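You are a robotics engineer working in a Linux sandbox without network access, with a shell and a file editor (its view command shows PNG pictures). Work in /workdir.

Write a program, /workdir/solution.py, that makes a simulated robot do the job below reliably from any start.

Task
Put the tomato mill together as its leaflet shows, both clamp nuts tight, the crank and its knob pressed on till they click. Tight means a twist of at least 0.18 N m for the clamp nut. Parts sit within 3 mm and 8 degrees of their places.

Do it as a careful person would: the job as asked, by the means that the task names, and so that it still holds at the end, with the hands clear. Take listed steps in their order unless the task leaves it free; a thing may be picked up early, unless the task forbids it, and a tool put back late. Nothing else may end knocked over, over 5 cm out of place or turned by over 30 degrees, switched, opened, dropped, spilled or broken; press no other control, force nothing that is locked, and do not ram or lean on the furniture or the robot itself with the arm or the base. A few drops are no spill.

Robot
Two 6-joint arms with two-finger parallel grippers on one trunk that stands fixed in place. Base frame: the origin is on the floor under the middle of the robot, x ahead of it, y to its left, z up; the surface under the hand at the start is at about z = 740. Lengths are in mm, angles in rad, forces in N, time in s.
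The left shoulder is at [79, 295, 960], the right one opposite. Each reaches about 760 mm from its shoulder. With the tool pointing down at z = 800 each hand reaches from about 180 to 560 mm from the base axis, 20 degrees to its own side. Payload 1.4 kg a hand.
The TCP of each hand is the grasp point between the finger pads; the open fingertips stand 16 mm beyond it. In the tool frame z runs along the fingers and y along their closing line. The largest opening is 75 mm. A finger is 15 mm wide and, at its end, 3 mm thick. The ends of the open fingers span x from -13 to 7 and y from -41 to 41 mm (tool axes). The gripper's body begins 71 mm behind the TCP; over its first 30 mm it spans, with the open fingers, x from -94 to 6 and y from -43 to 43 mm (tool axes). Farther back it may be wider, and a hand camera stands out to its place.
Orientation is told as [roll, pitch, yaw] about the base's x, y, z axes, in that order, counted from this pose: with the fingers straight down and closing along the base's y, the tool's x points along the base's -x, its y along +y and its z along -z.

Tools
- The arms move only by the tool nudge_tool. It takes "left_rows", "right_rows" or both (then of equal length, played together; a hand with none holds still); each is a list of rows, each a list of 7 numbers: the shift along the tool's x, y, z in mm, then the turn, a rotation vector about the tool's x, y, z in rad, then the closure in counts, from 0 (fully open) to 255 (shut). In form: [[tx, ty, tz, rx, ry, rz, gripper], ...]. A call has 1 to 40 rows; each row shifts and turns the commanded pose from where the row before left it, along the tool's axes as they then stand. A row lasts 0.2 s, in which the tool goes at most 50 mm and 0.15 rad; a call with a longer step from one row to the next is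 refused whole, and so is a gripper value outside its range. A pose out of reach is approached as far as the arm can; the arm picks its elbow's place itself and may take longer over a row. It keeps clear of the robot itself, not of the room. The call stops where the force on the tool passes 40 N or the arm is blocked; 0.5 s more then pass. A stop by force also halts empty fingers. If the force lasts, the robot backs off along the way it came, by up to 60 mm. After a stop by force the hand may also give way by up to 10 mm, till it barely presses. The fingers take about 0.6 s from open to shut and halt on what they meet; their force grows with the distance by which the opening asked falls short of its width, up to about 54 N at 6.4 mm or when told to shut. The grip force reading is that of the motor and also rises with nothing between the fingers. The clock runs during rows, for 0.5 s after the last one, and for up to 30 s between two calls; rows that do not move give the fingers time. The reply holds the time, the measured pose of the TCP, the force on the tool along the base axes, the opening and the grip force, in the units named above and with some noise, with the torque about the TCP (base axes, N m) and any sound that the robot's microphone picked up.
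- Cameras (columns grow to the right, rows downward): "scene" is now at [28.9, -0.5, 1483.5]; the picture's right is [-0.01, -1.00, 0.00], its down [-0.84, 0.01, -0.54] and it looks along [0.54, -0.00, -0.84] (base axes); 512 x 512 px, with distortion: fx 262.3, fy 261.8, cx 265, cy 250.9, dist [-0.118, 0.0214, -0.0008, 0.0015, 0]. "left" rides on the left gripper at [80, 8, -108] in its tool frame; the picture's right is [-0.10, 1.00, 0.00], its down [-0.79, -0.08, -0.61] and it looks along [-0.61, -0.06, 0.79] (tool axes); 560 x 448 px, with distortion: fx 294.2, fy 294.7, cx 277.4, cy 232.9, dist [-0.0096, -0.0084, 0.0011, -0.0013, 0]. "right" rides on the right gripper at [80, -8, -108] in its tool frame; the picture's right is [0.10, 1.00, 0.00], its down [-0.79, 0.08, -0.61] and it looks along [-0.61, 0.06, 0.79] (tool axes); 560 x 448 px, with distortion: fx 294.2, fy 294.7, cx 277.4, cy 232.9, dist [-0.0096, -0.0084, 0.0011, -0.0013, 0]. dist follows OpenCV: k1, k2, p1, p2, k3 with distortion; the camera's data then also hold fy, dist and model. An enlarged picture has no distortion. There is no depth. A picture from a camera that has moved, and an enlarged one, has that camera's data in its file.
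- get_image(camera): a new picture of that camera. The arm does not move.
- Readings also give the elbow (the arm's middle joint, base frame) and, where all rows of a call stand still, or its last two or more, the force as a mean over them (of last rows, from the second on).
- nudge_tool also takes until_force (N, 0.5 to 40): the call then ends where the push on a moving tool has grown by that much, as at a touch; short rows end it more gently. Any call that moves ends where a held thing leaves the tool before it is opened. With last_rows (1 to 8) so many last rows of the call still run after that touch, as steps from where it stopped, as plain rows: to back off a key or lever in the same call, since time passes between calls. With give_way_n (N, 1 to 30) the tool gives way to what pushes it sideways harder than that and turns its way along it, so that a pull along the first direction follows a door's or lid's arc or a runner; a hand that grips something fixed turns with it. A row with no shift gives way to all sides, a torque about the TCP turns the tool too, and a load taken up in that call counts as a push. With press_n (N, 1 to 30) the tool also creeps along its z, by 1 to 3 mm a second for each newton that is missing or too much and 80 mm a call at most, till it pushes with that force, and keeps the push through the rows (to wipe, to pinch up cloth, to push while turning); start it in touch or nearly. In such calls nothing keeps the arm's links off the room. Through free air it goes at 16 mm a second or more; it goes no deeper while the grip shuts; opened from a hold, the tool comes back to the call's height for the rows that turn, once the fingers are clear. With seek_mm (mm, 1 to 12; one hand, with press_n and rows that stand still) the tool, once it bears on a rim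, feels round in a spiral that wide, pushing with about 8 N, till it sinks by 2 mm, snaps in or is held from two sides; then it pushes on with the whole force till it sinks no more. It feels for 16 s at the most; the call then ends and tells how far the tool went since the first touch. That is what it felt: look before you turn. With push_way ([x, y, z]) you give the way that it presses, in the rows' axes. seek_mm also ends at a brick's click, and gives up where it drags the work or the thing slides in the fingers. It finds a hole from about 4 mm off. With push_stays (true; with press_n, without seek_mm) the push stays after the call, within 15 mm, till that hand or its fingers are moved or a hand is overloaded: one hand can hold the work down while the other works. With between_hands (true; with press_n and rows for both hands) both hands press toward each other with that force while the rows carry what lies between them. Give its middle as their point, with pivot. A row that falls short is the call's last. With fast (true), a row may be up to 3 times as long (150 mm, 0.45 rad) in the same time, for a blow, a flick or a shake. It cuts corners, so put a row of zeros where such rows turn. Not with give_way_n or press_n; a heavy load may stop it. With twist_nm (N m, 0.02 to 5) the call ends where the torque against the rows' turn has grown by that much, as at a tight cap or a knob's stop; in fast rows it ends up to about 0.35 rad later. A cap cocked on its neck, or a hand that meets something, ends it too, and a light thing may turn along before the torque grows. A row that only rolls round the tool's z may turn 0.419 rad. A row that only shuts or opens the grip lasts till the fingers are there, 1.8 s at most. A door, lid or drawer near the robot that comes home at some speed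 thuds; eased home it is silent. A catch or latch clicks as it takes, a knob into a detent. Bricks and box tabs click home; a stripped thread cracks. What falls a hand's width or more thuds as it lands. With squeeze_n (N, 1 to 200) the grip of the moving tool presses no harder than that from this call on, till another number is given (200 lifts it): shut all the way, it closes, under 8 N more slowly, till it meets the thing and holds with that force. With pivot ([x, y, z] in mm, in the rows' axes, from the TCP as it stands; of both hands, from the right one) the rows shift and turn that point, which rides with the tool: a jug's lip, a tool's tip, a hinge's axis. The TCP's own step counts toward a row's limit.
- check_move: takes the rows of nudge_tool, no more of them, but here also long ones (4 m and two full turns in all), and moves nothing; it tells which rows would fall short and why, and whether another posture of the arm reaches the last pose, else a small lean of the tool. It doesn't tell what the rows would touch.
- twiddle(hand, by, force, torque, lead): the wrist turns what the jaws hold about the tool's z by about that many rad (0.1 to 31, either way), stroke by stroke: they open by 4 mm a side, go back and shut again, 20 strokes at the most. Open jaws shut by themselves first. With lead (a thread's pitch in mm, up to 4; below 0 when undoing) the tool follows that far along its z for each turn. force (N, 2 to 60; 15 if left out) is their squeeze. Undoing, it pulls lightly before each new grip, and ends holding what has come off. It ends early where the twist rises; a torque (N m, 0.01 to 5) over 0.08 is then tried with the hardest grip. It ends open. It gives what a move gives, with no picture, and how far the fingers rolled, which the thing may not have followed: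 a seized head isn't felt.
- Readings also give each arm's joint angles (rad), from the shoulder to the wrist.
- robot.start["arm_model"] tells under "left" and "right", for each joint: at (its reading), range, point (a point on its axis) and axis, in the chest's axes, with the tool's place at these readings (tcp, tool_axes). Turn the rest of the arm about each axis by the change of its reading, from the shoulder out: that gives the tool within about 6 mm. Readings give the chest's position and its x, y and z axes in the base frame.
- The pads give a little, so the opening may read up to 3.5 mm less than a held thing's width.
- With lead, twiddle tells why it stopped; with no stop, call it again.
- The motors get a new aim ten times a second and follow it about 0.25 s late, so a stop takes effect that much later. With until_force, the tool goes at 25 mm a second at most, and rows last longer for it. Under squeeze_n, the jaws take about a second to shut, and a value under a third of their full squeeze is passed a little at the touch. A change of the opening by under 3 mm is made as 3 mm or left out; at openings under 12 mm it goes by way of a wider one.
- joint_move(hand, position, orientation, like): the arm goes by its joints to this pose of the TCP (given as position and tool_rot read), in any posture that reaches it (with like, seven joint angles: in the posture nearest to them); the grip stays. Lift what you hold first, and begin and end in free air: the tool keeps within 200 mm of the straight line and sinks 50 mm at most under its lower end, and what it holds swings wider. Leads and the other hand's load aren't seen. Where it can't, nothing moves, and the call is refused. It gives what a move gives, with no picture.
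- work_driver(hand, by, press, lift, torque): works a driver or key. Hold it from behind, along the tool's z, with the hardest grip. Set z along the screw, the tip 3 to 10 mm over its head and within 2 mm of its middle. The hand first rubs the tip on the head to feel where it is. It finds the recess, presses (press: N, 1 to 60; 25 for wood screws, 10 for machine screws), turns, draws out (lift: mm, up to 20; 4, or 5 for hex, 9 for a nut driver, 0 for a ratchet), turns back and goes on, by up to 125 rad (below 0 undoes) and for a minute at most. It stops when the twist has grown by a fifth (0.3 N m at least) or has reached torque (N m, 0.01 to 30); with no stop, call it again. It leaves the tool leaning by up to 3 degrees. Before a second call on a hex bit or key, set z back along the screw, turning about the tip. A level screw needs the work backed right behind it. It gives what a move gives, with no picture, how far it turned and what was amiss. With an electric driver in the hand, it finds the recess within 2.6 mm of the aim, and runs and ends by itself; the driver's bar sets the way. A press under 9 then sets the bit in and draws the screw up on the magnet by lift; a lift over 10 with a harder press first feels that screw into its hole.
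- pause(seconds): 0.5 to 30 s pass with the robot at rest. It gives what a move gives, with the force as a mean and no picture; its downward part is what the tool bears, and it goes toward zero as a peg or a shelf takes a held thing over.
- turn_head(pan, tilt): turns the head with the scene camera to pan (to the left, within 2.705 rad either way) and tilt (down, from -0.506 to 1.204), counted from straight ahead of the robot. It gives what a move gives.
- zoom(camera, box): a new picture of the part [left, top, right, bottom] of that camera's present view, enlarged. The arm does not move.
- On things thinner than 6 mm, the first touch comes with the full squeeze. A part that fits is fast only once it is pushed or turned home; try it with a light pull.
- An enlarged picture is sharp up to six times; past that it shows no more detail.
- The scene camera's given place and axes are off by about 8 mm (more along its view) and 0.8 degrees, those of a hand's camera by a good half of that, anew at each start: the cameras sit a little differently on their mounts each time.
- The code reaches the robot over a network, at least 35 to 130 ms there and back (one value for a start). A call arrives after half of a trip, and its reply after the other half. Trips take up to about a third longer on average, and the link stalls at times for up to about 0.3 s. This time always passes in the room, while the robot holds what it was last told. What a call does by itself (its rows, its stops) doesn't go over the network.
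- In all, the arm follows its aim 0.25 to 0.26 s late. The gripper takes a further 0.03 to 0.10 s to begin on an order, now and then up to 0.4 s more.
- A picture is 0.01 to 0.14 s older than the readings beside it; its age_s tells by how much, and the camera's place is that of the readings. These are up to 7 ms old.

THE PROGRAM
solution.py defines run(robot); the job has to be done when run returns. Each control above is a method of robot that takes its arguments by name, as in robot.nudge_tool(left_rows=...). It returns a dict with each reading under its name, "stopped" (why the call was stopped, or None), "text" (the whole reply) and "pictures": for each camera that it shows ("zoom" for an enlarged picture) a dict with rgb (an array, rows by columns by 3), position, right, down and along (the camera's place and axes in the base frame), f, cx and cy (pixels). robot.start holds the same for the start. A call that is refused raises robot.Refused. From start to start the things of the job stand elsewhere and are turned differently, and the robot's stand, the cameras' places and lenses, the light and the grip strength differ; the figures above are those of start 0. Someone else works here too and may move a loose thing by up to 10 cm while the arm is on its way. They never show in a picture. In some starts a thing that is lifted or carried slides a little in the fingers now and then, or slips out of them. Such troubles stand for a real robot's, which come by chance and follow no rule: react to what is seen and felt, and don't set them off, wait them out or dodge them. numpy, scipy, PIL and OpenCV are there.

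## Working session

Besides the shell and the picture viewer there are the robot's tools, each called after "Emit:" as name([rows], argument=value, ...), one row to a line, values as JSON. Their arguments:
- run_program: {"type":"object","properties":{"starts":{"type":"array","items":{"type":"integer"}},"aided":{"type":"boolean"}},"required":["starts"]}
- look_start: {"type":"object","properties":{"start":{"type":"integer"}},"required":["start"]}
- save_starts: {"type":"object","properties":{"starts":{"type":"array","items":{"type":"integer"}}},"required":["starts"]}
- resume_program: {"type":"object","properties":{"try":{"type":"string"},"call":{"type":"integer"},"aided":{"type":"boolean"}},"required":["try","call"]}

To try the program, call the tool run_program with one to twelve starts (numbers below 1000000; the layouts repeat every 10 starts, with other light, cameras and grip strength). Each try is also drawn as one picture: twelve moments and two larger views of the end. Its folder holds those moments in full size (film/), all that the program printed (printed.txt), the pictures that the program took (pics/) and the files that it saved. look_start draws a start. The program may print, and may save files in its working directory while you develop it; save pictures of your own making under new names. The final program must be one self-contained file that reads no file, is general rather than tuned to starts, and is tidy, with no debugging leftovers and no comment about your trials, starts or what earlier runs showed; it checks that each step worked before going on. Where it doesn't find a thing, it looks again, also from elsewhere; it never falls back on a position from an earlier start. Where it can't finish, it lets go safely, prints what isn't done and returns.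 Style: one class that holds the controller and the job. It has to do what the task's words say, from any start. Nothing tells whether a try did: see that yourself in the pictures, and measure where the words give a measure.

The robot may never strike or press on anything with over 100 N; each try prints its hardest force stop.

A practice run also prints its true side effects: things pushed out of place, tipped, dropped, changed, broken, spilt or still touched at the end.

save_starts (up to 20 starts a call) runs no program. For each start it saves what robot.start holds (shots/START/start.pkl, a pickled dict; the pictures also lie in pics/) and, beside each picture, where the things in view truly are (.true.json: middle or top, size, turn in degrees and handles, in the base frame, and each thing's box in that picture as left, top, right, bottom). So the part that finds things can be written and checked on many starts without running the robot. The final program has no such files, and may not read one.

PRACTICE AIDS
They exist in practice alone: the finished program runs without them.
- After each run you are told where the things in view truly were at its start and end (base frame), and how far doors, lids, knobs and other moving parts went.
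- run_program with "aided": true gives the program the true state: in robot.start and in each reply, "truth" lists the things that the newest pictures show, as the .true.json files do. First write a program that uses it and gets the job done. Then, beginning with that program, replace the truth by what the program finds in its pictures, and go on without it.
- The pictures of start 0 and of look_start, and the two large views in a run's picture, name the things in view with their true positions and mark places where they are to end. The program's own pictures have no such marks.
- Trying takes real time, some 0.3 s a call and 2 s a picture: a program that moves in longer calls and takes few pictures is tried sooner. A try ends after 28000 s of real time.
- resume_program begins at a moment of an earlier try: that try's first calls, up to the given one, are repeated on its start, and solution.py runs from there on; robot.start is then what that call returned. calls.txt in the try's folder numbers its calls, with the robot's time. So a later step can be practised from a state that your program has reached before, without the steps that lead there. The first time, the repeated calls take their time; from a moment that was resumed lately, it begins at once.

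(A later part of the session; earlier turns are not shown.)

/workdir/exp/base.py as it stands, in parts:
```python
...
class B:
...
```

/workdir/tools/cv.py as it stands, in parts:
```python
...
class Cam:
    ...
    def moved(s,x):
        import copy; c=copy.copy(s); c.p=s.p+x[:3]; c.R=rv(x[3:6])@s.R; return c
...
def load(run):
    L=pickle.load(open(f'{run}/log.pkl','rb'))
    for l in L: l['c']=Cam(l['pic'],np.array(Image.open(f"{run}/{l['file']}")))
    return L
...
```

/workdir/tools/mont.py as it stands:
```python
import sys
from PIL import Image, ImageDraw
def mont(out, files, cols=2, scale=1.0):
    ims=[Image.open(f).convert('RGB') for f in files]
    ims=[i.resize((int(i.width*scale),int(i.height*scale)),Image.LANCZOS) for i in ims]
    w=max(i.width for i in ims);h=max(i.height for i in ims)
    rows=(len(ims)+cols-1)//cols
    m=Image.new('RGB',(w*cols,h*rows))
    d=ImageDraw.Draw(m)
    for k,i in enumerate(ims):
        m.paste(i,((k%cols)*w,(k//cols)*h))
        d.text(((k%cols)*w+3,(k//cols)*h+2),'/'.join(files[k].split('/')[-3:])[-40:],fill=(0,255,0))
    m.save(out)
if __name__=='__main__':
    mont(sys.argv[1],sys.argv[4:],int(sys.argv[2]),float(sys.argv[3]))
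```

Emit:
resume_program(try="006_start10", call=46, aided=true)

```text
start 10: the program ran to its end; ended at 83 s after 28 calls; force stops 0; side effects: none; picture: runs/007_start10/film.png
truly, at the start (base frame, mm): tomato mill bowl middle [571.0, 99.0, 805.0], turned -87.0 degrees; sieve disc middle [446.0, -146.0, 751.0], turned 96.0 degrees; mill paddle middle [654.0, -129.0, 789.0], turned 101.0 degrees; bridge bar middle [514.0, -254.0, 754.0], turned 5.0 degrees; bearing bush middle [421.0, -44.0, 748.0], turned 143.0 degrees; clamp nut middle [367.0, 111.0, 747.0], turned -132.0 degrees; clamp nut middle [289.0, 160.0, 747.0], turned -60.0 degrees; mill crank middle [288.0, 251.0, 753.0], turned -73.0 degrees; crank knob middle [387.0, 245.0, 760.0], turned -6.0 degrees; wooden rest middle [514.0, -254.0, 746.0], turned 5.0 degrees; mozzarella slice middle [457.0, 378.0, 754.0], turned -90.0 degrees; sausage slice middle [523.0, 378.0, 754.0], turned -53.0 degrees; mozzarella slice middle [460.0, 442.0, 754.0], turned 90.0 degrees
truly, at the end (base frame, mm): tomato mill bowl middle [571.0, 99.0, 805.0], turned -87.0 degrees; sieve disc middle [446.0, -146.0, 751.0], turned 96.0 degrees; mill paddle middle [654.0, -129.0, 789.0], turned 101.0 degrees; bridge bar middle [514.0, -254.0, 754.0], turned 5.0 degrees; bearing bush middle [421.0, -44.0, 748.0], turned 143.0 degrees; clamp nut middle [367.0, 111.0, 747.0], turned -132.0 degrees; clamp nut middle [289.0, 160.0, 747.0], turned -60.0 degrees; mill crank middle [288.0, 251.0, 753.0], turned -73.0 degrees; crank knob middle [387.0, 245.0, 760.0], turned -6.0 degrees; wooden rest middle [514.0, -254.0, 746.0], turned 5.0 degrees; mozzarella slice middle [460.0, 442.0, 754.0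], turned 90.0 degrees; mozzarella slice middle [457.0, 378.0, 754.0], turned -90.0 degrees; tomato half middle [526.0, 442.0, 756.0], turned 127.0 degrees; sausage slice middle [523.0, 378.0, 754.0], turned -53.0 degrees; prep board middle [557.0, 410.0, 744.0], turned -90.0 degrees; tomato half middle [592.0, 442.0, 756.0], turned 164.0 degrees
 r t 55.2 cmd [ 595.79 -131.14  903.63] err [ -3.79  -2.56 -11.83] rot [-0.87  1.96 -0.55] F [1.0, 0.6, 0.1] M [-0.07, 0.03, -0.03] w 74.9 0.1 
56.7 [ 595.2 -133.   893.1] [0.312, 1.148, 0.0, 0.41, 1.173, 1.637, 0.133] [4.7, 1.7, 0.0]
58.2 [ 594.  -133.4  890.9] [0.311, 1.148, 0.0, 0.419, 1.173, 1.637, 0.133] [5.0, 1.8, 0.6]
59.7 [ 594.  -133.4  891. ] [0.311, 1.148, 0.0, 0.419, 1.173, 1.637, 0.133] [4.1, 3.4, -0.6]
61.6 [ 594.  -133.5  891. ] [0.311, 1.148, 0.0, 0.421, 1.173, 1.637, 0.133] [4.3, 1.3, 0.2]
65.6 [ 593.9 -133.7  891.2] [0.311, 1.147, 0.0, 0.421, 1.173, 1.637, 0.133] [3.6, 1.1, -0.4]
67.7 [ 593.9 -133.7  891.3] [0.311, 1.147, 0.0, 0.421, 1.173, 1.637, 0.133] [3.7, 2.1, 0.4]
 r t 70.1 cmd [ 496.44 -248.97  864.32] err [ -5.64  -1.23 -13.02] rot [-0.4   1.65 -0.62] F [-2.8, 0.8, -0.7] M [-0.01, -0.08, 0.01] w 74.9 0.1 
71.6 [ 493.4 -250.3  855.3] [0.117, 0.733, 0.0, 1.306, 0.948, 1.566, -0.045] [-1.7, 0.6, -0.5]
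73.1 [ 493.5 -250.3  855.4] [0.117, 0.733, 0.0, 1.304, 0.948, 1.566, -0.045] [-1.1, -0.7, -2.0]
74.6 [ 493.7 -250.3  855.5] [0.117, 0.733, 0.0, 1.304, 0.948, 1.566, -0.045] [-2.1, -0.4, -0.6]
76.6 [ 493.9 -250.3  855.7] [0.117, 0.733, 0.0, 1.304, 0.948, 1.566, -0.045] [-2.1, -0.5, -1.1]
80.7 [ 494.2 -250.3  856.2] [0.117, 0.733, 0.0, 1.302, 0.948, 1.566, -0.045] [-1.3, 0.1, -0.3]
82.7 [ 494.4 -250.3  856.4] [0.117, 0.733, 0.0, 1.302, 0.949, 1.566, -0.045] [-1.2, -0.5, 0.1]
```

```bash
cd /workdir; R=$(ls -d runs/* | tail -1); python3 tools/mont.py tmp/a.png 7 .45 $R/p0*.png
```

```text
(no output)
```

View /workdir/tmp/a.png

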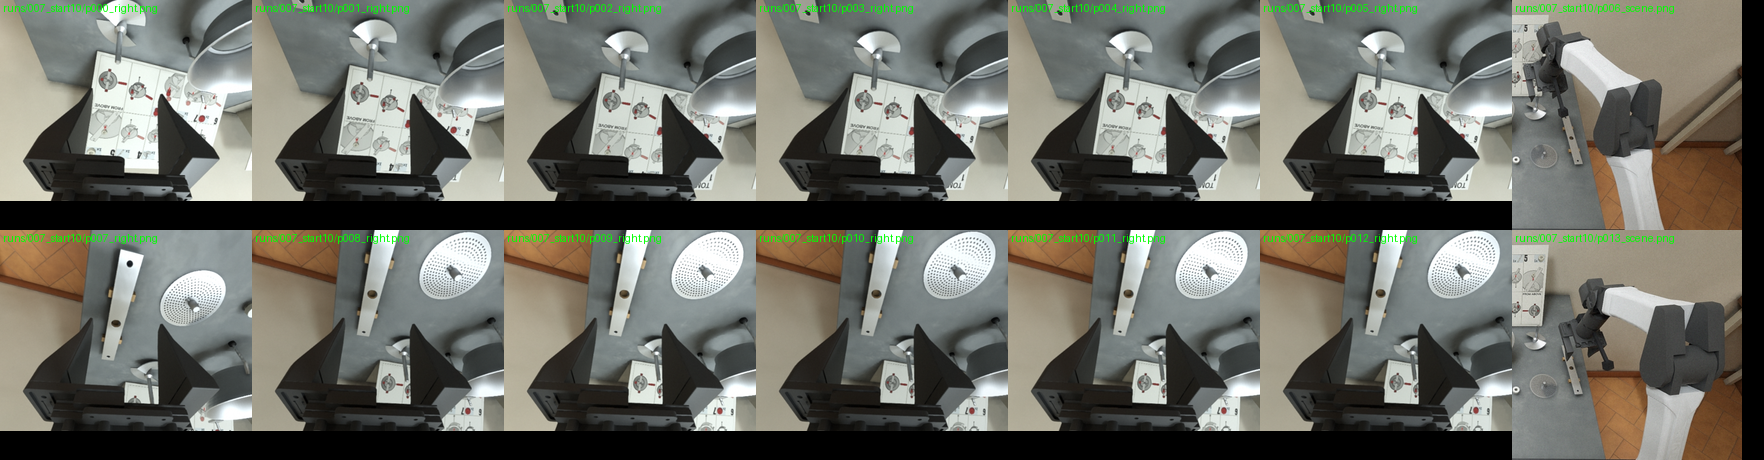

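```bash
cd /workdir
mkdir -p src && cat > src/a_geometry.py <<'EOF'
"""Assembles the tomato mill with two soft arms, guided by the head camera and the hand cameras.

Lengths are in mm and poses are 4 x 4 matrices.  The "world" is the base frame as the head camera
sees it, with the table top at z = TABLE.  A part's own frame has its origin at the middle of its foot.
"""
from types import SimpleNamespace

import cv2
import numpy as np

TABLE = 740.0
HANDS = ("left", "right")
UP = np.array([0.0, 0.0, 1.0])
FINGERS_DOWN = np.diag([-1.0, 1.0, -1.0])
DEG = np.pi / 180


# ---------------------------------------------------------------- poses

def skew(v):
    return np.array([[0.0, -v[2], v[1]], [v[2], 0.0, -v[0]], [-v[1], v[0], 0.0]])


def rotation(vector):
    return cv2.Rodrigues(np.array(vector, float))[0]


def rotation_vector(matrix):
    half = np.array([matrix[2, 1] - matrix[1, 2], matrix[0, 2] - matrix[2, 0], matrix[1, 0] - matrix[0, 1]]) / 2
    sine = np.linalg.norm(half)
    return half * (np.arctan2(sine, (np.trace(matrix) - 1) / 2) / sine if sine > 1e-12 else 1.0)


def pose_of(position=(0, 0, 0), axes=np.eye(3)):
    pose = np.eye(4)
    pose[:3, :3], pose[:3, 3] = axes, position
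    return pose


def upright(position, yaw=0.0):
    return pose_of(position, rotation(UP * yaw))


def inverse(pose):
    return pose_of(-pose[:3, :3].T @ pose[:3, 3], pose[:3, :3].T)


def apply(pose, points):
    return np.asarray(points, float) @ pose[:3, :3].T + pose[:3, 3]


def shifted(pose, shift):
    return pose_of(pose[:3, 3] + shift, pose[:3, :3])


def displaced(pose, step):
    """The pose shifted by step[:3] and turned about its own origin by step[3:], both in outer axes."""
    return pose_of(pose[:3, 3] + step[:3], rotation(step[3:6]) @ pose[:3, :3])


def step_between(start, end):
    return np.r_[end[:3, 3] - start[:3, 3], rotation_vector(end[:3, :3] @ start[:3, :3].T)]


def yaw_of(pose):
    return np.arctan2(pose[1, 0], pose[0, 0])


def lean_of(pose):
    return np.arccos(np.clip(pose[2, 2], -1, 1))


def wrapped(angle, period=2 * np.pi):
    return (angle + period / 2) % period - period / 2


def tool_axes(yaw, tilt=0.0):
    """Fingers down, the camera looking toward yaw, and the fingertips swung that way by tilt."""
    return rotation(UP * yaw) @ rotation([0, -tilt, 0]) @ FINGERS_DOWN


def unit(vectors):
    return vectors / np.maximum(np.linalg.norm(vectors, axis=-1, keepdims=True), 1e-12)


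# ---------------------------------------------------------------- arm kinematics

JOINTS = [0, 1, 3, 4, 5, 6]
# What is learnt of each arm: joint offsets, a displacement of the tool and one of the shoulder.
ARM_SPREAD = np.r_[[2.5 * DEG] * 6, [5] * 3, [1.0 * DEG] * 3, [10] * 3, [0.7 * DEG] * 3]


def make_chain(model, chest):
    """The six joints of robot.start["arm_model"], in the base frame."""
    return SimpleNamespace(
        axes=unit(np.array(model["axis"], float)[JOINTS]) @ chest[:3, :3].T,
        points=apply(chest, np.array(model["point"])[JOINTS]),
        angles=np.array(model["at"], float)[JOINTS],
        limits=np.array(model["range"], float)[JOINTS],
        tool=chest @ pose_of(model["tcp"], nearest_rotation(np.array(model["tool_axes"]).T)))


def nearest_rotation(matrix):
    left, _, right = np.linalg.svd(matrix)
    return left @ right


def forward(chain, angles):
    """The tool's pose at these joint angles, and its Jacobian."""
    turn, shift = np.eye(3), np.zeros(3)
    axes, points = np.empty((6, 3)), np.empty((6, 3))
    for k in range(6):
        axes[k], points[k] = turn @ chain.axes[k], turn @ chain.points[k] + shift
        turn = turn @ rotation(chain.axes[k] * (angles[k] - chain.angles[k]))
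        shift = points[k] - turn @ chain.points[k]
    pose = pose_of(shift, turn) @ chain.tool
    return pose, np.vstack([np.cross(axes, pose[:3, 3] - points).T, axes.T])


def true_forward(chain, errors, angles):
    """Where the tool truly is at these joint readings, and the Jacobian of that by the arm's errors."""
    pose, jacobian = forward(chain, angles + errors[:6])
    pose = pose @ pose_of(errors[6:9], rotation(errors[9:12]))
    shoulder = pose_of(chain.points[0])
    pose = displaced(shoulder, errors[12:]) @ inverse(shoulder) @ pose
    by_tool, by_shoulder = np.zeros((6, 6)), np.eye(6)
    by_tool[:3, :3] = by_tool[3:, 3:] = pose[:3, :3]
    by_shoulder[:3, 3:] = -skew(pose[:3, 3] - chain.points[0])
    return pose, np.hstack([jacobian, by_tool, by_shoulder])


def solve_joints(chain, goal, angles=None, errors=None):
    """Joint readings that bring the tool (as read, or with errors: truly) to the goal, or None."""
    if angles is None:
        away = goal[:3, 3] - 100 * goal[:3, 2] - chain.points[0]
        bearing, sense = np.arctan2(away[1], away[0]), chain.axes[0][2]
        roll = wrapped(np.arctan2(-goal[0, 1], goal[1, 1]) - bearing)
        angles = np.array([sense * bearing, 0.6, 1.5, 0.8, np.pi / 2, -sense * roll])
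    for _ in range(25):
        pose, jacobian = forward(chain, angles) if errors is None else true_forward(chain, errors, angles)
        miss = step_between(pose, goal)
        if np.abs(miss[:3]).max() < 0.005 and np.abs(miss[3:]).max() < 2e-5:
            return angles
        change = np.linalg.lstsq(jacobian[:, :6], miss, rcond=None)[0]
        angles = angles + change * min(1.0, 0.5 / np.abs(change).max())
        if angles[2] < 0.26:
            break
    return None


# ---------------------------------------------------------------- cameras

def camera_pose(picture):
    axes = np.array([picture["right"], picture["down"], picture["along"]], float).T
    return pose_of(picture["position"], nearest_rotation(axes))


def make_view(picture, pose):
    """A picture with its lens and its camera's pose; `clear` marks the pixels that may be used."""
    rgb = np.asarray(picture["rgb"], np.float32)
    return SimpleNamespace(
        rgb=rgb, pose=pose, clear=np.ones(rgb.shape[:2], np.float32), cache={},
        focal=np.array([picture["f"], picture.get("fy", picture["f"])], float),
        centre=np.array([picture["cx"], picture["cy"]], float),
        distortion=np.array(picture.get("dist", np.zeros(5)), float))


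def project(view, points):
    local = (np.asarray(points, float) - view.pose[:3, 3]) @ view.pose[:3, :3]
    flat = local[..., :2] / np.maximum(local[..., 2:], 1.0)
    if view.distortion.any():
        k1, k2, p1, p2, k3 = view.distortion
        x, y = flat[..., 0], flat[..., 1]
        r2 = np.minimum(x * x + y * y, 3.0)
        gain = 1 + r2 * (k1 + r2 * (k2 + r2 * k3))
        flat = np.stack([x * gain + 2 * p1 * x * y + p2 * (r2 + 2 * x * x),
                         y * gain + 2 * p2 * x * y + p1 * (r2 + 2 * y * y)], -1)
    return flat * view.focal + view.centre


def on_level(view, pixels, height):
    """The points at this height that the pixels look at."""
    pixels = np.asarray(pixels, float)
    flat = cv2.undistortPoints(((pixels - view.centre) / view.focal).reshape(-1, 1, 2), np.eye(3), view.distortion)
    rays = np.c_[flat[:, 0], np.ones(len(flat))] @ view.pose[:3, :3].T
    points = view.pose[:3, 3] + rays * (height - view.pose[2, 3]) / rays[:, 2:]
    return points.reshape(pixels.shape[:-1] + (3,))


def sample(image, pixels, border=cv2.BORDER_CONSTANT):
    grid = np.asarray(pixels, np.float32)
    values = cv2.remap(image, grid.reshape(len(grid), -1, 2), None, cv2.INTER_LINEAR, borderMode=border)
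    return values.reshape(grid.shape[:-1] + image.shape[2:])


def blurred(image, sigma):
    return cv2.GaussianBlur(image, (0, 0), sigma)


def pixels_per_mm(view, point):
    return view.focal[0] / max((point - view.pose[:3, 3]) @ view.pose[:3, 2], 1.0)


def redness(rgb):
    return (rgb[..., 0] - rgb[..., 1]) / (rgb[..., 0] + rgb[..., 1] + 20)


def mosaic(views):
    """One view made of overlapping enlargements taken from the same place."""
    focal = min(view.focal[0] for view in views)
    low = np.min([-view.centre / view.focal for view in views], 0) * focal
    high = np.max([(view.clear.shape[::-1] - view.centre) / view.focal for view in views], 0) * focal
    grid = np.stack(np.meshgrid(np.arange(low[0], high[0]), np.arange(low[1], high[1])), -1) / focal
    total, weight = np.zeros(grid.shape[:2] + (3,), np.float32), np.zeros(grid.shape[:2], np.float32)
    for view in views:
        pixels = grid * view.focal + view.centre
        inside = np.pad(np.ones(np.array(view.clear.shape) - 4, np.uint8), 2)
        share = sample(cv2.distanceTransform(inside, cv2.DIST_C, 3), pixels)
        total += sample(view.rgb, pixels) * share[..., None]
        weight += share
    whole = make_view({"rgb": total / np.maximum(weight, 1e-6)[..., None], "f": focal, "cx": -low[0], "cy": -low[1]},
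                      views[0].pose)
    whole.clear = (weight > 4).astype(np.float32)
    return whole
EOF
cat > src/b_edges.py <<'EOF'


# ---------------------------------------------------------------- outlines and their fit to a picture

def path(corners, spacing=2.0, closed=False):
    """Points along a chain of straight edges, each with its direction: rows of six numbers."""
    corners = np.array(list(corners) + list(corners[:1]) * closed, float)
    run = np.r_[0, np.cumsum(np.linalg.norm(np.diff(corners, axis=0), axis=1))]
    count = max(2, int(round(run[-1] / spacing)))
    at = (np.arange(count) + 0.5) * run[-1] / count
    edge = np.searchsorted(run, at) - 1
    direction = unit(np.diff(corners, axis=0))[edge]
    return np.hstack([corners[edge] + direction * (at - run[edge])[:, None], direction])


def ring(radius, z, x=0.0, count=None, start=0.0, sweep=360.0, rise=0.0):
    """Points on a level circle or, with rise, on a helix; the radius may be a function of the angle."""
    count = count or int(np.clip(radius * 3 + 12, 16, 110) * sweep / 360)

    def at(share):
        angle = (start + sweep * share) * DEG
        r = radius(angle) if callable(radius) else radius
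        return np.c_[x + r * np.cos(angle), r * np.sin(angle), z + rise * share]

    shares = (np.arange(count) + 0.5) / count
    return np.hstack([at(shares), unit(at(shares + 1e-4) - at(shares - 1e-4))])


def hexagon(radius, z, spacing=1.0):
    return path([(radius * np.cos(a), radius * np.sin(a), z) for a in np.arange(6) * 60 * DEG], spacing, True)


def rectangle(x0, x1, half_width, z, spacing=2.0):
    return path([(x0, -half_width, z), (x1, -half_width, z), (x1, half_width, z), (x0, half_width, z)], spacing, True)


def shape(edges=(), posts=(), heads=(), solids=()):
    """What shows of a thing.

    edges: sharp edges.  posts: upright cylinders (x, radius, z0, z1), seen by their two sides.
    heads: rounded bodies about the z axis, as (radius, z) profiles, seen by their silhouettes.
    solids: what hides edges, as (z0, z1, test of x and y).
    """
    return SimpleNamespace(edges=list(edges), posts=list(posts), heads=list(heads), solids=list(solids))


def joined(*shapes):
    return shape(*(sum((getattr(s, kind) for s in shapes), []) for kind in ("edges", "posts", "heads", "solids")))


def tube(radius, z0, z1, x=0.0, bore=-1.0):
    return z0, z1, lambda u, v: np.abs(np.hypot(u - x, v) - (radius + bore) / 2) < (radius - bore) / 2 - 0.15


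def slab(x0, x1, half_width, z0, z1):
    return z0, z1, lambda u, v: (u > x0 + 0.15) & (u < x1 - 0.15) & (np.abs(v) < half_width - 0.15)


def hidden(solids, points, eye):
    """Which points one of the solids hides from an eye above them."""
    result = np.zeros(len(points), bool)
    slope = (eye - points)[:, :2] / np.maximum(eye[2] - points[:, 2:], 1.0)
    for z0, z1, inside in solids:
        rise = np.linspace(z0, z1, int((z1 - z0) / 2) + 2)[None, :] - points[:, 2:]
        passes = inside(points[:, :1] + slope[:, :1] * rise, points[:, 1:2] + slope[:, 1:] * rise)
        result |= (passes & (rise > 0.3)).any(1)
    return result


def outline(form, pose, eye, covers=()):
    """World points and directions of the edges that the eye sees; covers are (shape, pose) in front."""
    local = apply(inverse(pose), eye)
    rows = list(form.edges)
    for x, radius, z0, z1 in form.posts:
        away = np.hypot(local[0] - x, local[1])
        if away > 0.12 * local[2]:
            for angle in np.arctan2(local[1], local[0] - x) + np.array([-1, 1]) * np.arccos(min(radius / away, 1)):
                foot = np.array([x + radius * np.cos(angle), radius * np.sin(angle), 0])
                rows.append(path([foot + UP * z0, foot + UP * z1], max(1.0, (z1 - z0) / 20)))
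    for profile in form.heads:
        profile, around = np.array(profile, float), ring(1.0, 0.0, count=48)
        slope = (profile[:, 0].max() - around[:, :2] @ local[:2]) / max(local[2] - profile[:, 1].mean(), 1.0)
        widest = profile[np.argmax(profile[None, :, 0] + slope[:, None] * profile[None, :, 1], 1)]
        rows.append(np.c_[around[:, :2] * widest[:, :1], widest[:, 1], around[:, 3:]])
    rows = np.vstack(rows)
    points = apply(pose, rows[:, :3])
    seen = ~hidden(form.solids, rows[:, :3], local)
    for cover, cover_pose in covers:
        seen &= ~hidden(cover.solids, apply(inverse(cover_pose), points), apply(inverse(cover_pose), eye))
    return points[seen], rows[seen, 3:] @ pose[:3, :3].T


def in_picture(view, points, directions):
    """Pixels of edge points, and the edges' normals in the picture."""
    pixels = project(view, points)
    along = unit(project(view, points + 0.1 * directions) - pixels)
    return pixels, along[:, ::-1] * [1, -1]


def edge_image(view):
    """Smoothed brightness and redness, and the slope that noise alone gives them."""
    if "edges" not in view.cache:
        bright = blurred(view.rgb.mean(2), 1.0)
        red = blurred(np.maximum(redness(blurred(view.rgb, 0.7)) - 0.08, 0), 0.8)
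        image = np.dstack([22 * np.sqrt(bright + 8), 220 * red])
        slopes = [cv2.Sobel(image, -1, *order, scale=1 / 8) for order in ((1, 0), (0, 1))]
        size = np.sqrt((slopes[0] ** 2 + slopes[1] ** 2).sum(2))[view.clear > 0.5]
        view.cache["edges"] = image, slopes, max(float(np.percentile(size, 40)) if size.size else 1.0, 0.2)
    return view.cache["edges"]


def direction_field(view, sigma):
    """Per pixel, the doubled angle of the edge there, as a vector that is long where the edge is plain."""
    sigma = round(max(sigma, 0.5) * 2) / 2
    if sigma not in view.cache:
        _, (gx, gy), noise = edge_image(view)
        energy = (gx * gx + gy * gy).sum(2)
        scale = view.clear / (0.4 * energy + blurred(energy, 2.0) + (3 * noise) ** 2)
        field = np.dstack([(gx * gx - gy * gy).sum(2) * scale, (2 * gx * gy).sum(2) * scale])
        view.cache[sigma] = blurred(field, sigma) * float(np.hypot(1, sigma / 1.3))
    return view.cache[sigma]


def match_grid(view, form, pose, reach, step, covers=()):
    """How well the outline meets edges at each level shift within reach: the shifts and their scores."""
    ticks = np.arange(-int(reach / step), int(reach / step) + 1) * step
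    shifts = np.stack(np.meshgrid(ticks, ticks, indexing="ij"), -1).reshape(-1, 2)
    points, directions = outline(form, pose, view.pose[:3, 3], covers)
    if len(points) < 5:
        return shifts, np.zeros(len(shifts))
    pixels, normals = in_picture(view, points, directions)
    flow = np.stack([project(view, points + axis) - pixels for axis in np.eye(3)[:2]]).astype(np.float32)
    spots = (shifts.astype(np.float32) @ flow.reshape(2, -1)).reshape(len(shifts), -1, 2) + pixels.astype(np.float32)
    field = direction_field(view, 0.5 * step * pixels_per_mm(view, points.mean(0)))
    doubled = np.c_[normals[:, 0] ** 2 - normals[:, 1] ** 2, 2 * normals[:, 0] * normals[:, 1]].astype(np.float32)
    return shifts, sample(field, spots).reshape(len(shifts), -1) @ doubled.ravel() / len(points)


def best_match(view, form, pose, reach, turns=(0.0,), covers=()):
    """The level shift and the turn about its own axis at which a thing's outline meets the most edges."""
    step = max(1.5 / pixels_per_mm(view, pose[:3, 3]), reach / 25)
    best, best_score = pose, -1.0
    for turn in turns:
        turned = pose @ upright((0, 0, 0), turn)
        shifts, scores = match_grid(view, form, turned, reach, step, covers)
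        if scores.max() > best_score:
            best, best_score = shifted(turned, np.r_[shifts[scores.argmax()], 0]), scores.max()
    return best, best_score


def edges_across(view, pixels, normals, reach):
    """Along each normal: where edges of that direction cross it (in pixels), and how plain they are."""
    _, (gx, gy), noise = edge_image(view)
    ticks = np.arange(-reach - 0.5, reach + 0.6, 0.5)
    along = normals[:, ::-1] * [-1, 1]
    spots = pixels[:, None] + ticks[None, :, None] * normals[:, None]
    sx, sy = (sum(sample(g, spots + side * along[:, None]) for side in (-2, 0, 2)) / 3 for g in (gx, gy))
    across = np.linalg.norm(sx * normals[:, None, :1] + sy * normals[:, None, 1:], axis=2)
    aside = np.linalg.norm(sx * along[:, None, :1] + sy * along[:, None, 1:], axis=2)[:, 1:-1]
    before, here, after = across[:, :-2], across[:, 1:-1], across[:, 2:]
    peak = (here >= before) & (here > after) & (here > 1.5 * noise) & (here > 2.2 * aside)
    places = ticks[1:-1] + 0.25 * np.clip((after - before) / np.maximum(2 * here - before - after, 1e-6), -1, 1)
    return places, peak * here ** 2 / (here ** 2 + (3 * noise) ** 2), here


def refine(view, form, pose, spread, covers=(), slack=1.0):
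    """Draws an outline onto the picture's edges; spread tells how far each of the six freedoms may be off.

    Gives the pose, the share of the outline that lies on edges, the number of its points in sight and the
    covariance of the pose.
    """
    start, spread = pose, np.maximum(np.array(spread, float), 1e-6)
    scale = pixels_per_mm(view, pose[:3, 3])
    fine = max(0.7, 0.16 * scale)
    for width in np.geomspace(max(slack * scale, 1.5 * fine), fine, 5):
        points, directions = outline(form, pose, view.pose[:3, 3], covers)
        pixels, normals = in_picture(view, points, directions)
        seen = sample(view.clear, pixels) > 0.99 if len(points) else np.zeros(0, bool)
        if seen.sum() < 8:
            return SimpleNamespace(pose=start, share=0.0, count=0, covariance=np.diag(spread ** 2))
        points, pixels, normals = points[seen], pixels[seen], normals[seen]
        by_shift = np.stack([((project(view, points + 0.1 * axis) - pixels) * normals).sum(1) * 10
                             for axis in np.eye(3)], 1)
        jacobian = np.hstack([by_shift, np.cross(points - pose[:3, 3], by_shift)])
        places, plain, steep = edges_across(view, pixels, normals, np.ceil(3.5 * width))
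        step, so_far = np.zeros(6), step_between(start, pose)
        for _ in range(4):
            near = plain * np.exp(-0.5 * ((places - (jacobian @ step)[:, None]) / width) ** 2)
            pull = near * np.sqrt(steep)
            aim = (pull * places).sum(1) / (pull.sum(1) + 1e-9)
            weight = near.sum(1) / (near.sum(1) + 0.3) / (1.5 * width) ** 2
            information = jacobian.T @ (jacobian * weight[:, None]) + np.diag(spread ** -2)
            step = np.linalg.solve(information, jacobian.T @ (weight * aim) - so_far / spread ** 2)
        pose = displaced(pose, step)
    return SimpleNamespace(pose=pose, share=float(near.max(1).mean()), count=len(points),
                           covariance=np.linalg.inv(information))
EOF
cat > tools/dv.py <<'EOF'
import glob, pickle, sys, json, time
import numpy as np, cv2
from PIL import Image
np.set_printoptions(precision=2, suppress=True, linewidth=200)
for _f in sorted(glob.glob('/workdir/src/[a-y]_*.py')): exec(compile(open(_f).read(),_f,'exec'))
def draw(view,items,size=480,margin=25,box=None):
    P=[project(view,outline(f,p,view.pose[:3,3],c[0] if c else ())[0]) for f,p,*c in items]
    if box is None:
        A=np.vstack(P); H,W=view.clear.shape; A=A[(A>0).all(1)&(A<[W,H]).all(1)]
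        if not len(A): A=np.array([[0,0],[W,H]])
        lo,hi=A.min(0)-margin,A.max(0)+margin
    else: lo,hi=np.array(box[:2],float),np.array(box[2:],float)
    k=size/(hi-lo).max(); o=(lo+hi)/2-size/2/k
    im=cv2.warpAffine(np.clip(view.rgb,0,255).astype(np.uint8),np.array([[k,0,-o[0]*k],[0,k,-o[1]*k]]),(size,size),flags=cv2.INTER_CUBIC)
    for p,col in zip(P,[(0,255,0),(0,120,255),(255,255,0),(255,0,255),(0,255,255)]*5):
        for u in (p-o)*k:
            if np.abs(u).max()<1e4: cv2.circle(im,(int(u[0]*16),int(u[1]*16)),10,col,-1,cv2.LINE_AA,4)
    return im
def label(im,t):
    cv2.putText(im,t,(3,13),0,.42,(0,0,0),3); cv2.putText(im,t,(3,13),0,.42,(255,255,0),1); return im
def save(ims,cols,f='/workdir/tmp/a.png'):
    ims=list(ims)
    while len(ims)%cols: ims.append(ims[0]*0)
    Image.fromarray(np.vstack([np.hstack(ims[i:i+cols]) for i in range(0,len(ims),cols)])).save(f)
EOF
cat > tmp/t.py <<'EOF'
import sys; sys.path.insert(0,'tools')
from dv import *
from scipy.spatial.transform import Rotation as Rot
V=[]
for s in range(20):
    st=pickle.load(open(f'shots/{s}/start.pkl','rb'))
    for h in HANDS:
        T=pose_of(st[h+'_position'],Rot.from_euler('xyz',st[h+'_tool_rot']).as_matrix()@FINGERS_DOWN)
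        p=st['pictures'][h]; V.append((s,h,make_view(p,inverse(T)@camera_pose(p))))
pickle.dump(V,open('tmp/fv.pkl','wb'))
print(V[0][2].pose,V[1][2].pose,V[2][2].pose, [ (v.focal,v.centre) for s,h,v in V[:6]])
# back-project contours
def plane(v,uv,axis,val):
    r=on_level(v,uv,0.)-v.pose[:3,3]; return v.pose[:3,3]+r*((val-v.pose[axis,3])/r[:,axis])[:,None]
tips=[];OUT=[];INN=[]
for s,h,v in V:
    g=blurred(v.rgb.max(2),.7); m=(g<72).astype(np.uint8); m[:150]=0; m[330:]=0
    m=cv2.morphologyEx(m,cv2.MORPH_OPEN,np.ones((3,3)))
    n,lab=cv2.connectedComponents(m)
    for sg in(-1,1):
        u=project(v,[0,sg*43,-20]).astype(int); k=lab[u[1],u[0]]
        if k==0: continue
        rows=np.where((lab==k).any(1))[0]; lo=np.array([np.where(lab[r]==k)[0][[0,-1]] for r in rows])+[-.5,.5]
        o=plane(v,np.c_[lo[:,(sg+1)//2],rows],0,6.5); i=plane(v,np.c_[lo[:,(1-sg)//2],rows],1,sg*37.5)
        zz=np.array([15,13,10,5,0,-5,-10,-15,-20,-25,-30,-35])
        OUT.append(np.interp(-zz,-o[:,2],sg*o[:,1]-37.5)); tips.append([o[0,2],sg*o[0,1]])
print(np.median(OUT,0),np.median(tips,0),np.std(tips,0))
save([draw(v,[],box=[120,180,280,340]) for s,h,v in V[:3]]+[draw(v,[],box=[300,180,460,340]) for s,h,v in V[:3]],3)
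import cv as C
L=C.load('runs/005_start0'); import grid
c=L[1]['c'].moved(np.r_[-6,5,0,np.radians([3.4,-1.8,2.7])])
im=grid.grid(c,[300,40,900],[-1,0,0],[0,0,1],70,n=700,step=10); Image.fromarray((255*(im/255)**.6).astype(np.uint8)).save('tmp/b.png')
EOF
python3 tmp/t.py
```

```text
[[  -0.1    -0.79   -0.61   80.72]
 [   1.     -0.08   -0.06    7.7 ]
 [   0.     -0.61    0.79 -107.64]
 [   0.      0.      0.      1.  ]] [[   0.1    -0.79   -0.61   79.71]
 [   1.      0.08    0.06   -8.54]
 [   0.     -0.61    0.79 -107.55]
 [   0.      0.      0.      1.  ]] [[  -0.1    -0.79   -0.61   79.15]
 [   1.     -0.08   -0.06    7.13]
 [  -0.     -0.61    0.79 -107.84]
 [   0.      0.      0.      1.  ]] [(array([294.2, 294.7]), array([277.4, 232.9])), (array([294.2, 294.7]), array([277.4, 232.9])), (array([294.2, 294.7]), array([277.4, 232.9])), (array([294.2, 294.7]), array([277.4, 232.9])), (array([294.2, 294.7]), array([277.4, 232.9])), (array([294.2, 294.7]), array([277.4, 232.9]))]
[ 2.02  2.21  2.79  3.48  4.48  5.4   7.45  8.85 10.59 12.53 14.45 16.18] [13.93 39.11] [5.9  7.81]
```

View /workdir/tmp/a.png

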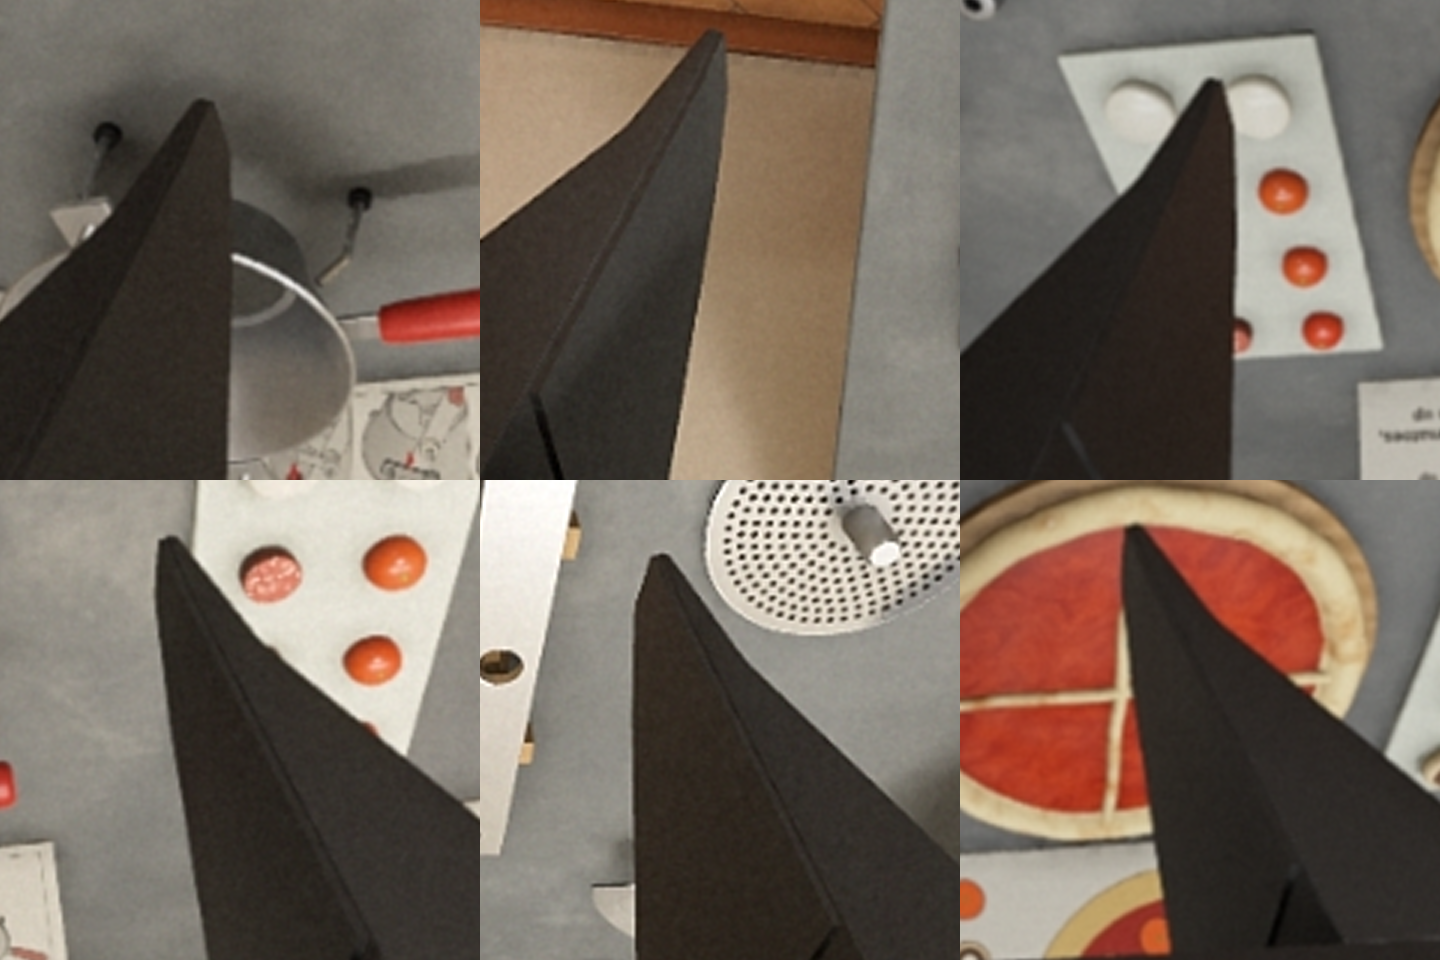

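View /workdir/tmp/b.png

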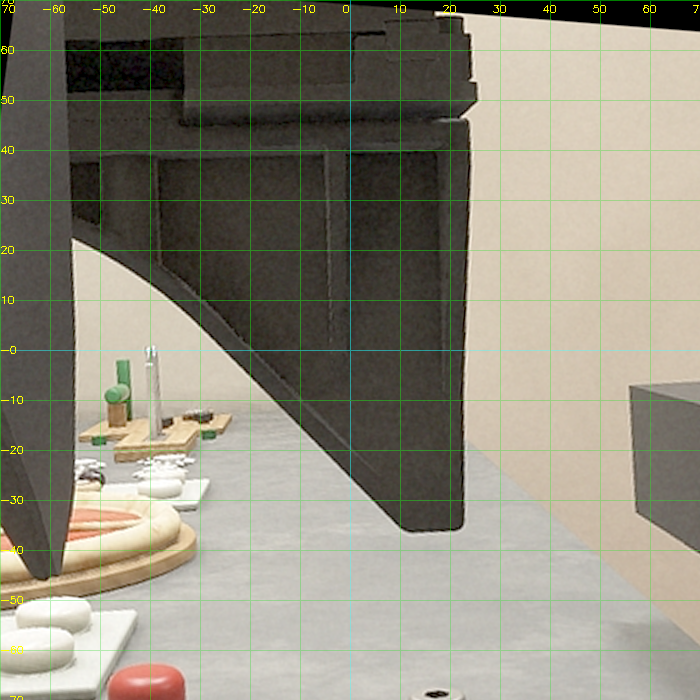

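```bash
cd /workdir
cat > tmp/t.py <<'EOF'
import sys; sys.path.insert(0,'tools')
from dv import *
from scipy.optimize import least_squares
V=pickle.load(open('tmp/fv.pkl','rb'))
def seg(a,b,n):
    a=np.array(a,float);b=np.array(b,float); t=(np.arange(n)+.5)/n
    return np.hstack([a+t[:,None]*(b-a),np.tile(unit(b-a),(n,1))])
def fing(P,w=75):
    t0,t1,z1,t2,xb,xb2,gap,t3=P; E=[]
    for s in(-1,1):
        f=lambda x,t,z:(x,s*(w/2+t+gap),z)
        E+=[seg(f(6.5,t0,15),f(6.5,t1,z1),10),seg(f(6.5,t1,z1),f(6.5,t2,-40),16),seg(f(6.5,.6,16+t3),f(6.5,1.6,16+t3),6),seg(f(5,0,16),f(xb,0,16),8),seg(f(xb,0,16),f(xb2,0,-24),20)]
    return shape(E)
P=np.array([2.2,5.3,-5,18,-6.5,-46.5,0,-.3]); poses={}
for it in range(4):
    F=fing(P); obs=[]
    for k,(s,h,v) in enumerate(V):
        if it==0:
            poses[k]=max((best_match(v,F,pose_of([0,0,z]),12) for z in(-6,-3,0,3,6)),key=lambda r:r[1])[0]
        r=refine(v,F,pose_of(poses[k][:3,3]),[4]*3+[.6*DEG]*3,slack=1.5); poses[k]=r.pose
        pts,d=outline(F,r.pose,v.pose[:3,3]); px,n=in_picture(v,pts,d); pl,ok,st=edges_across(v,px,n,2)
        j=(st*(ok>0)).argmax(1); i=np.arange(len(j)); obs.append((v,r.pose,px+n*pl[i,j][:,None],n,ok[i,j]>.5,r.share))
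        v.cache.clear()
    # schur step
    H=np.zeros((8,8));g=np.zeros(8);E=[]
    for v,T,q,n,ok,sh in obs:
        f=lambda P,x:((project(v,outline(fing(P),displaced(T,x),v.pose[:3,3])[0])-q)*n).sum(1)[ok]
        r0=f(P,np.zeros(6)); w=1/(1+(r0/.4)**2); E.append(np.median(np.abs(r0)))
        A=np.array([(f(P+e*.01,np.zeros(6))-r0)/.01 for e in np.eye(8)]).T; B=np.array([(f(P,e*1e-4)-r0)/1e-4 for e in np.eye(6)]).T
        pr=np.diag(np.r_[[2]*3,[.4*DEG]*3]**-2.); x0=step_between(np.eye(4),T)
        Bi=np.linalg.inv(B.T@(B*w[:,None])+pr); AB=A.T@(B*w[:,None])
        H+=A.T@(A*w[:,None])-AB@Bi@AB.T; g+=A.T@(w*r0)-AB@Bi@(B.T@(w*r0)+pr@x0)
    X=np.array([step_between(np.eye(4),o[1]) for o in obs]); X[:,3:]/=DEG
    print(P,np.median(E),'share',np.min([o[5] for o in obs]),'\n L',X[::2].mean(0),X[::2].std(0),'\n R',X[1::2].mean(0),X[1::2].std(0))
    H[6,6]+=1e6
    P=P-np.linalg.solve(H+np.eye(8)*.01,g)
print(X[:2],X[20:22])
save([draw(V[k][2],[(F,poses[k])],size=700) for k in(0,21)],2)
EOF
python3 tmp/t.py
```

```text
[  2.2   5.3  -5.   18.   -6.5 -46.5   0.   -0.3] 0.468681915150288 share 0.5380659387833698 
 L [-0.13 -0.23 -1.55 -0.03 -0.41  0.07] [3.72 2.6  3.95 0.27 0.22 0.21] 
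 R [ 0.85 -0.9  -2.15  0.01 -0.49 -0.11] [4.15 2.8  4.38 0.23 0.2  0.23]
[  2.08   6.2   -8.83  18.35  -5.1  -42.89   0.    -1.32] 0.24330229567285297 share 0.6157066172683437 
 L [-0.26 -0.27 -0.67 -0.07 -0.03  0.02] [3.72 2.61 3.97 0.28 0.23 0.21] 
 R [ 0.71 -0.84 -1.27  0.06 -0.12 -0.04] [4.17 2.82 4.39 0.23 0.21 0.24]
[  2.08   6.71 -11.07  18.52  -5.34 -39.61   0.    -1.51] 0.1770770240295856 share 0.6823296298905952 
 L [-0.23 -0.27 -0.59 -0.06 -0.01  0.04] [3.71 2.61 3.97 0.29 0.24 0.19] 
 R [ 0.73 -0.84 -1.16  0.07 -0.09 -0.04] [4.17 2.82 4.38 0.23 0.21 0.25]
[  2.07   6.86 -11.78  18.58  -6.01 -36.89   0.    -1.56] 0.1484166398956263 share 0.7426587578890639 
 L [-0.24 -0.29 -0.5  -0.11 -0.   -0.04] [3.71 2.62 3.98 0.29 0.23 0.21] 
 R [ 0.72 -0.83 -1.07  0.08 -0.09 -0.01] [4.17 2.83 4.38 0.24 0.21 0.24]
[[ 2.94 -2.45 -9.58  0.29 -0.27  0.02]
 [ 2.16 -0.18 -2.28 -0.   -0.04  0.32]] [[ 2.71  3.59 -8.11  0.19 -0.48 -0.31]
 [-2.06  1.74  0.7  -0.1  -0.17  0.18]]
```

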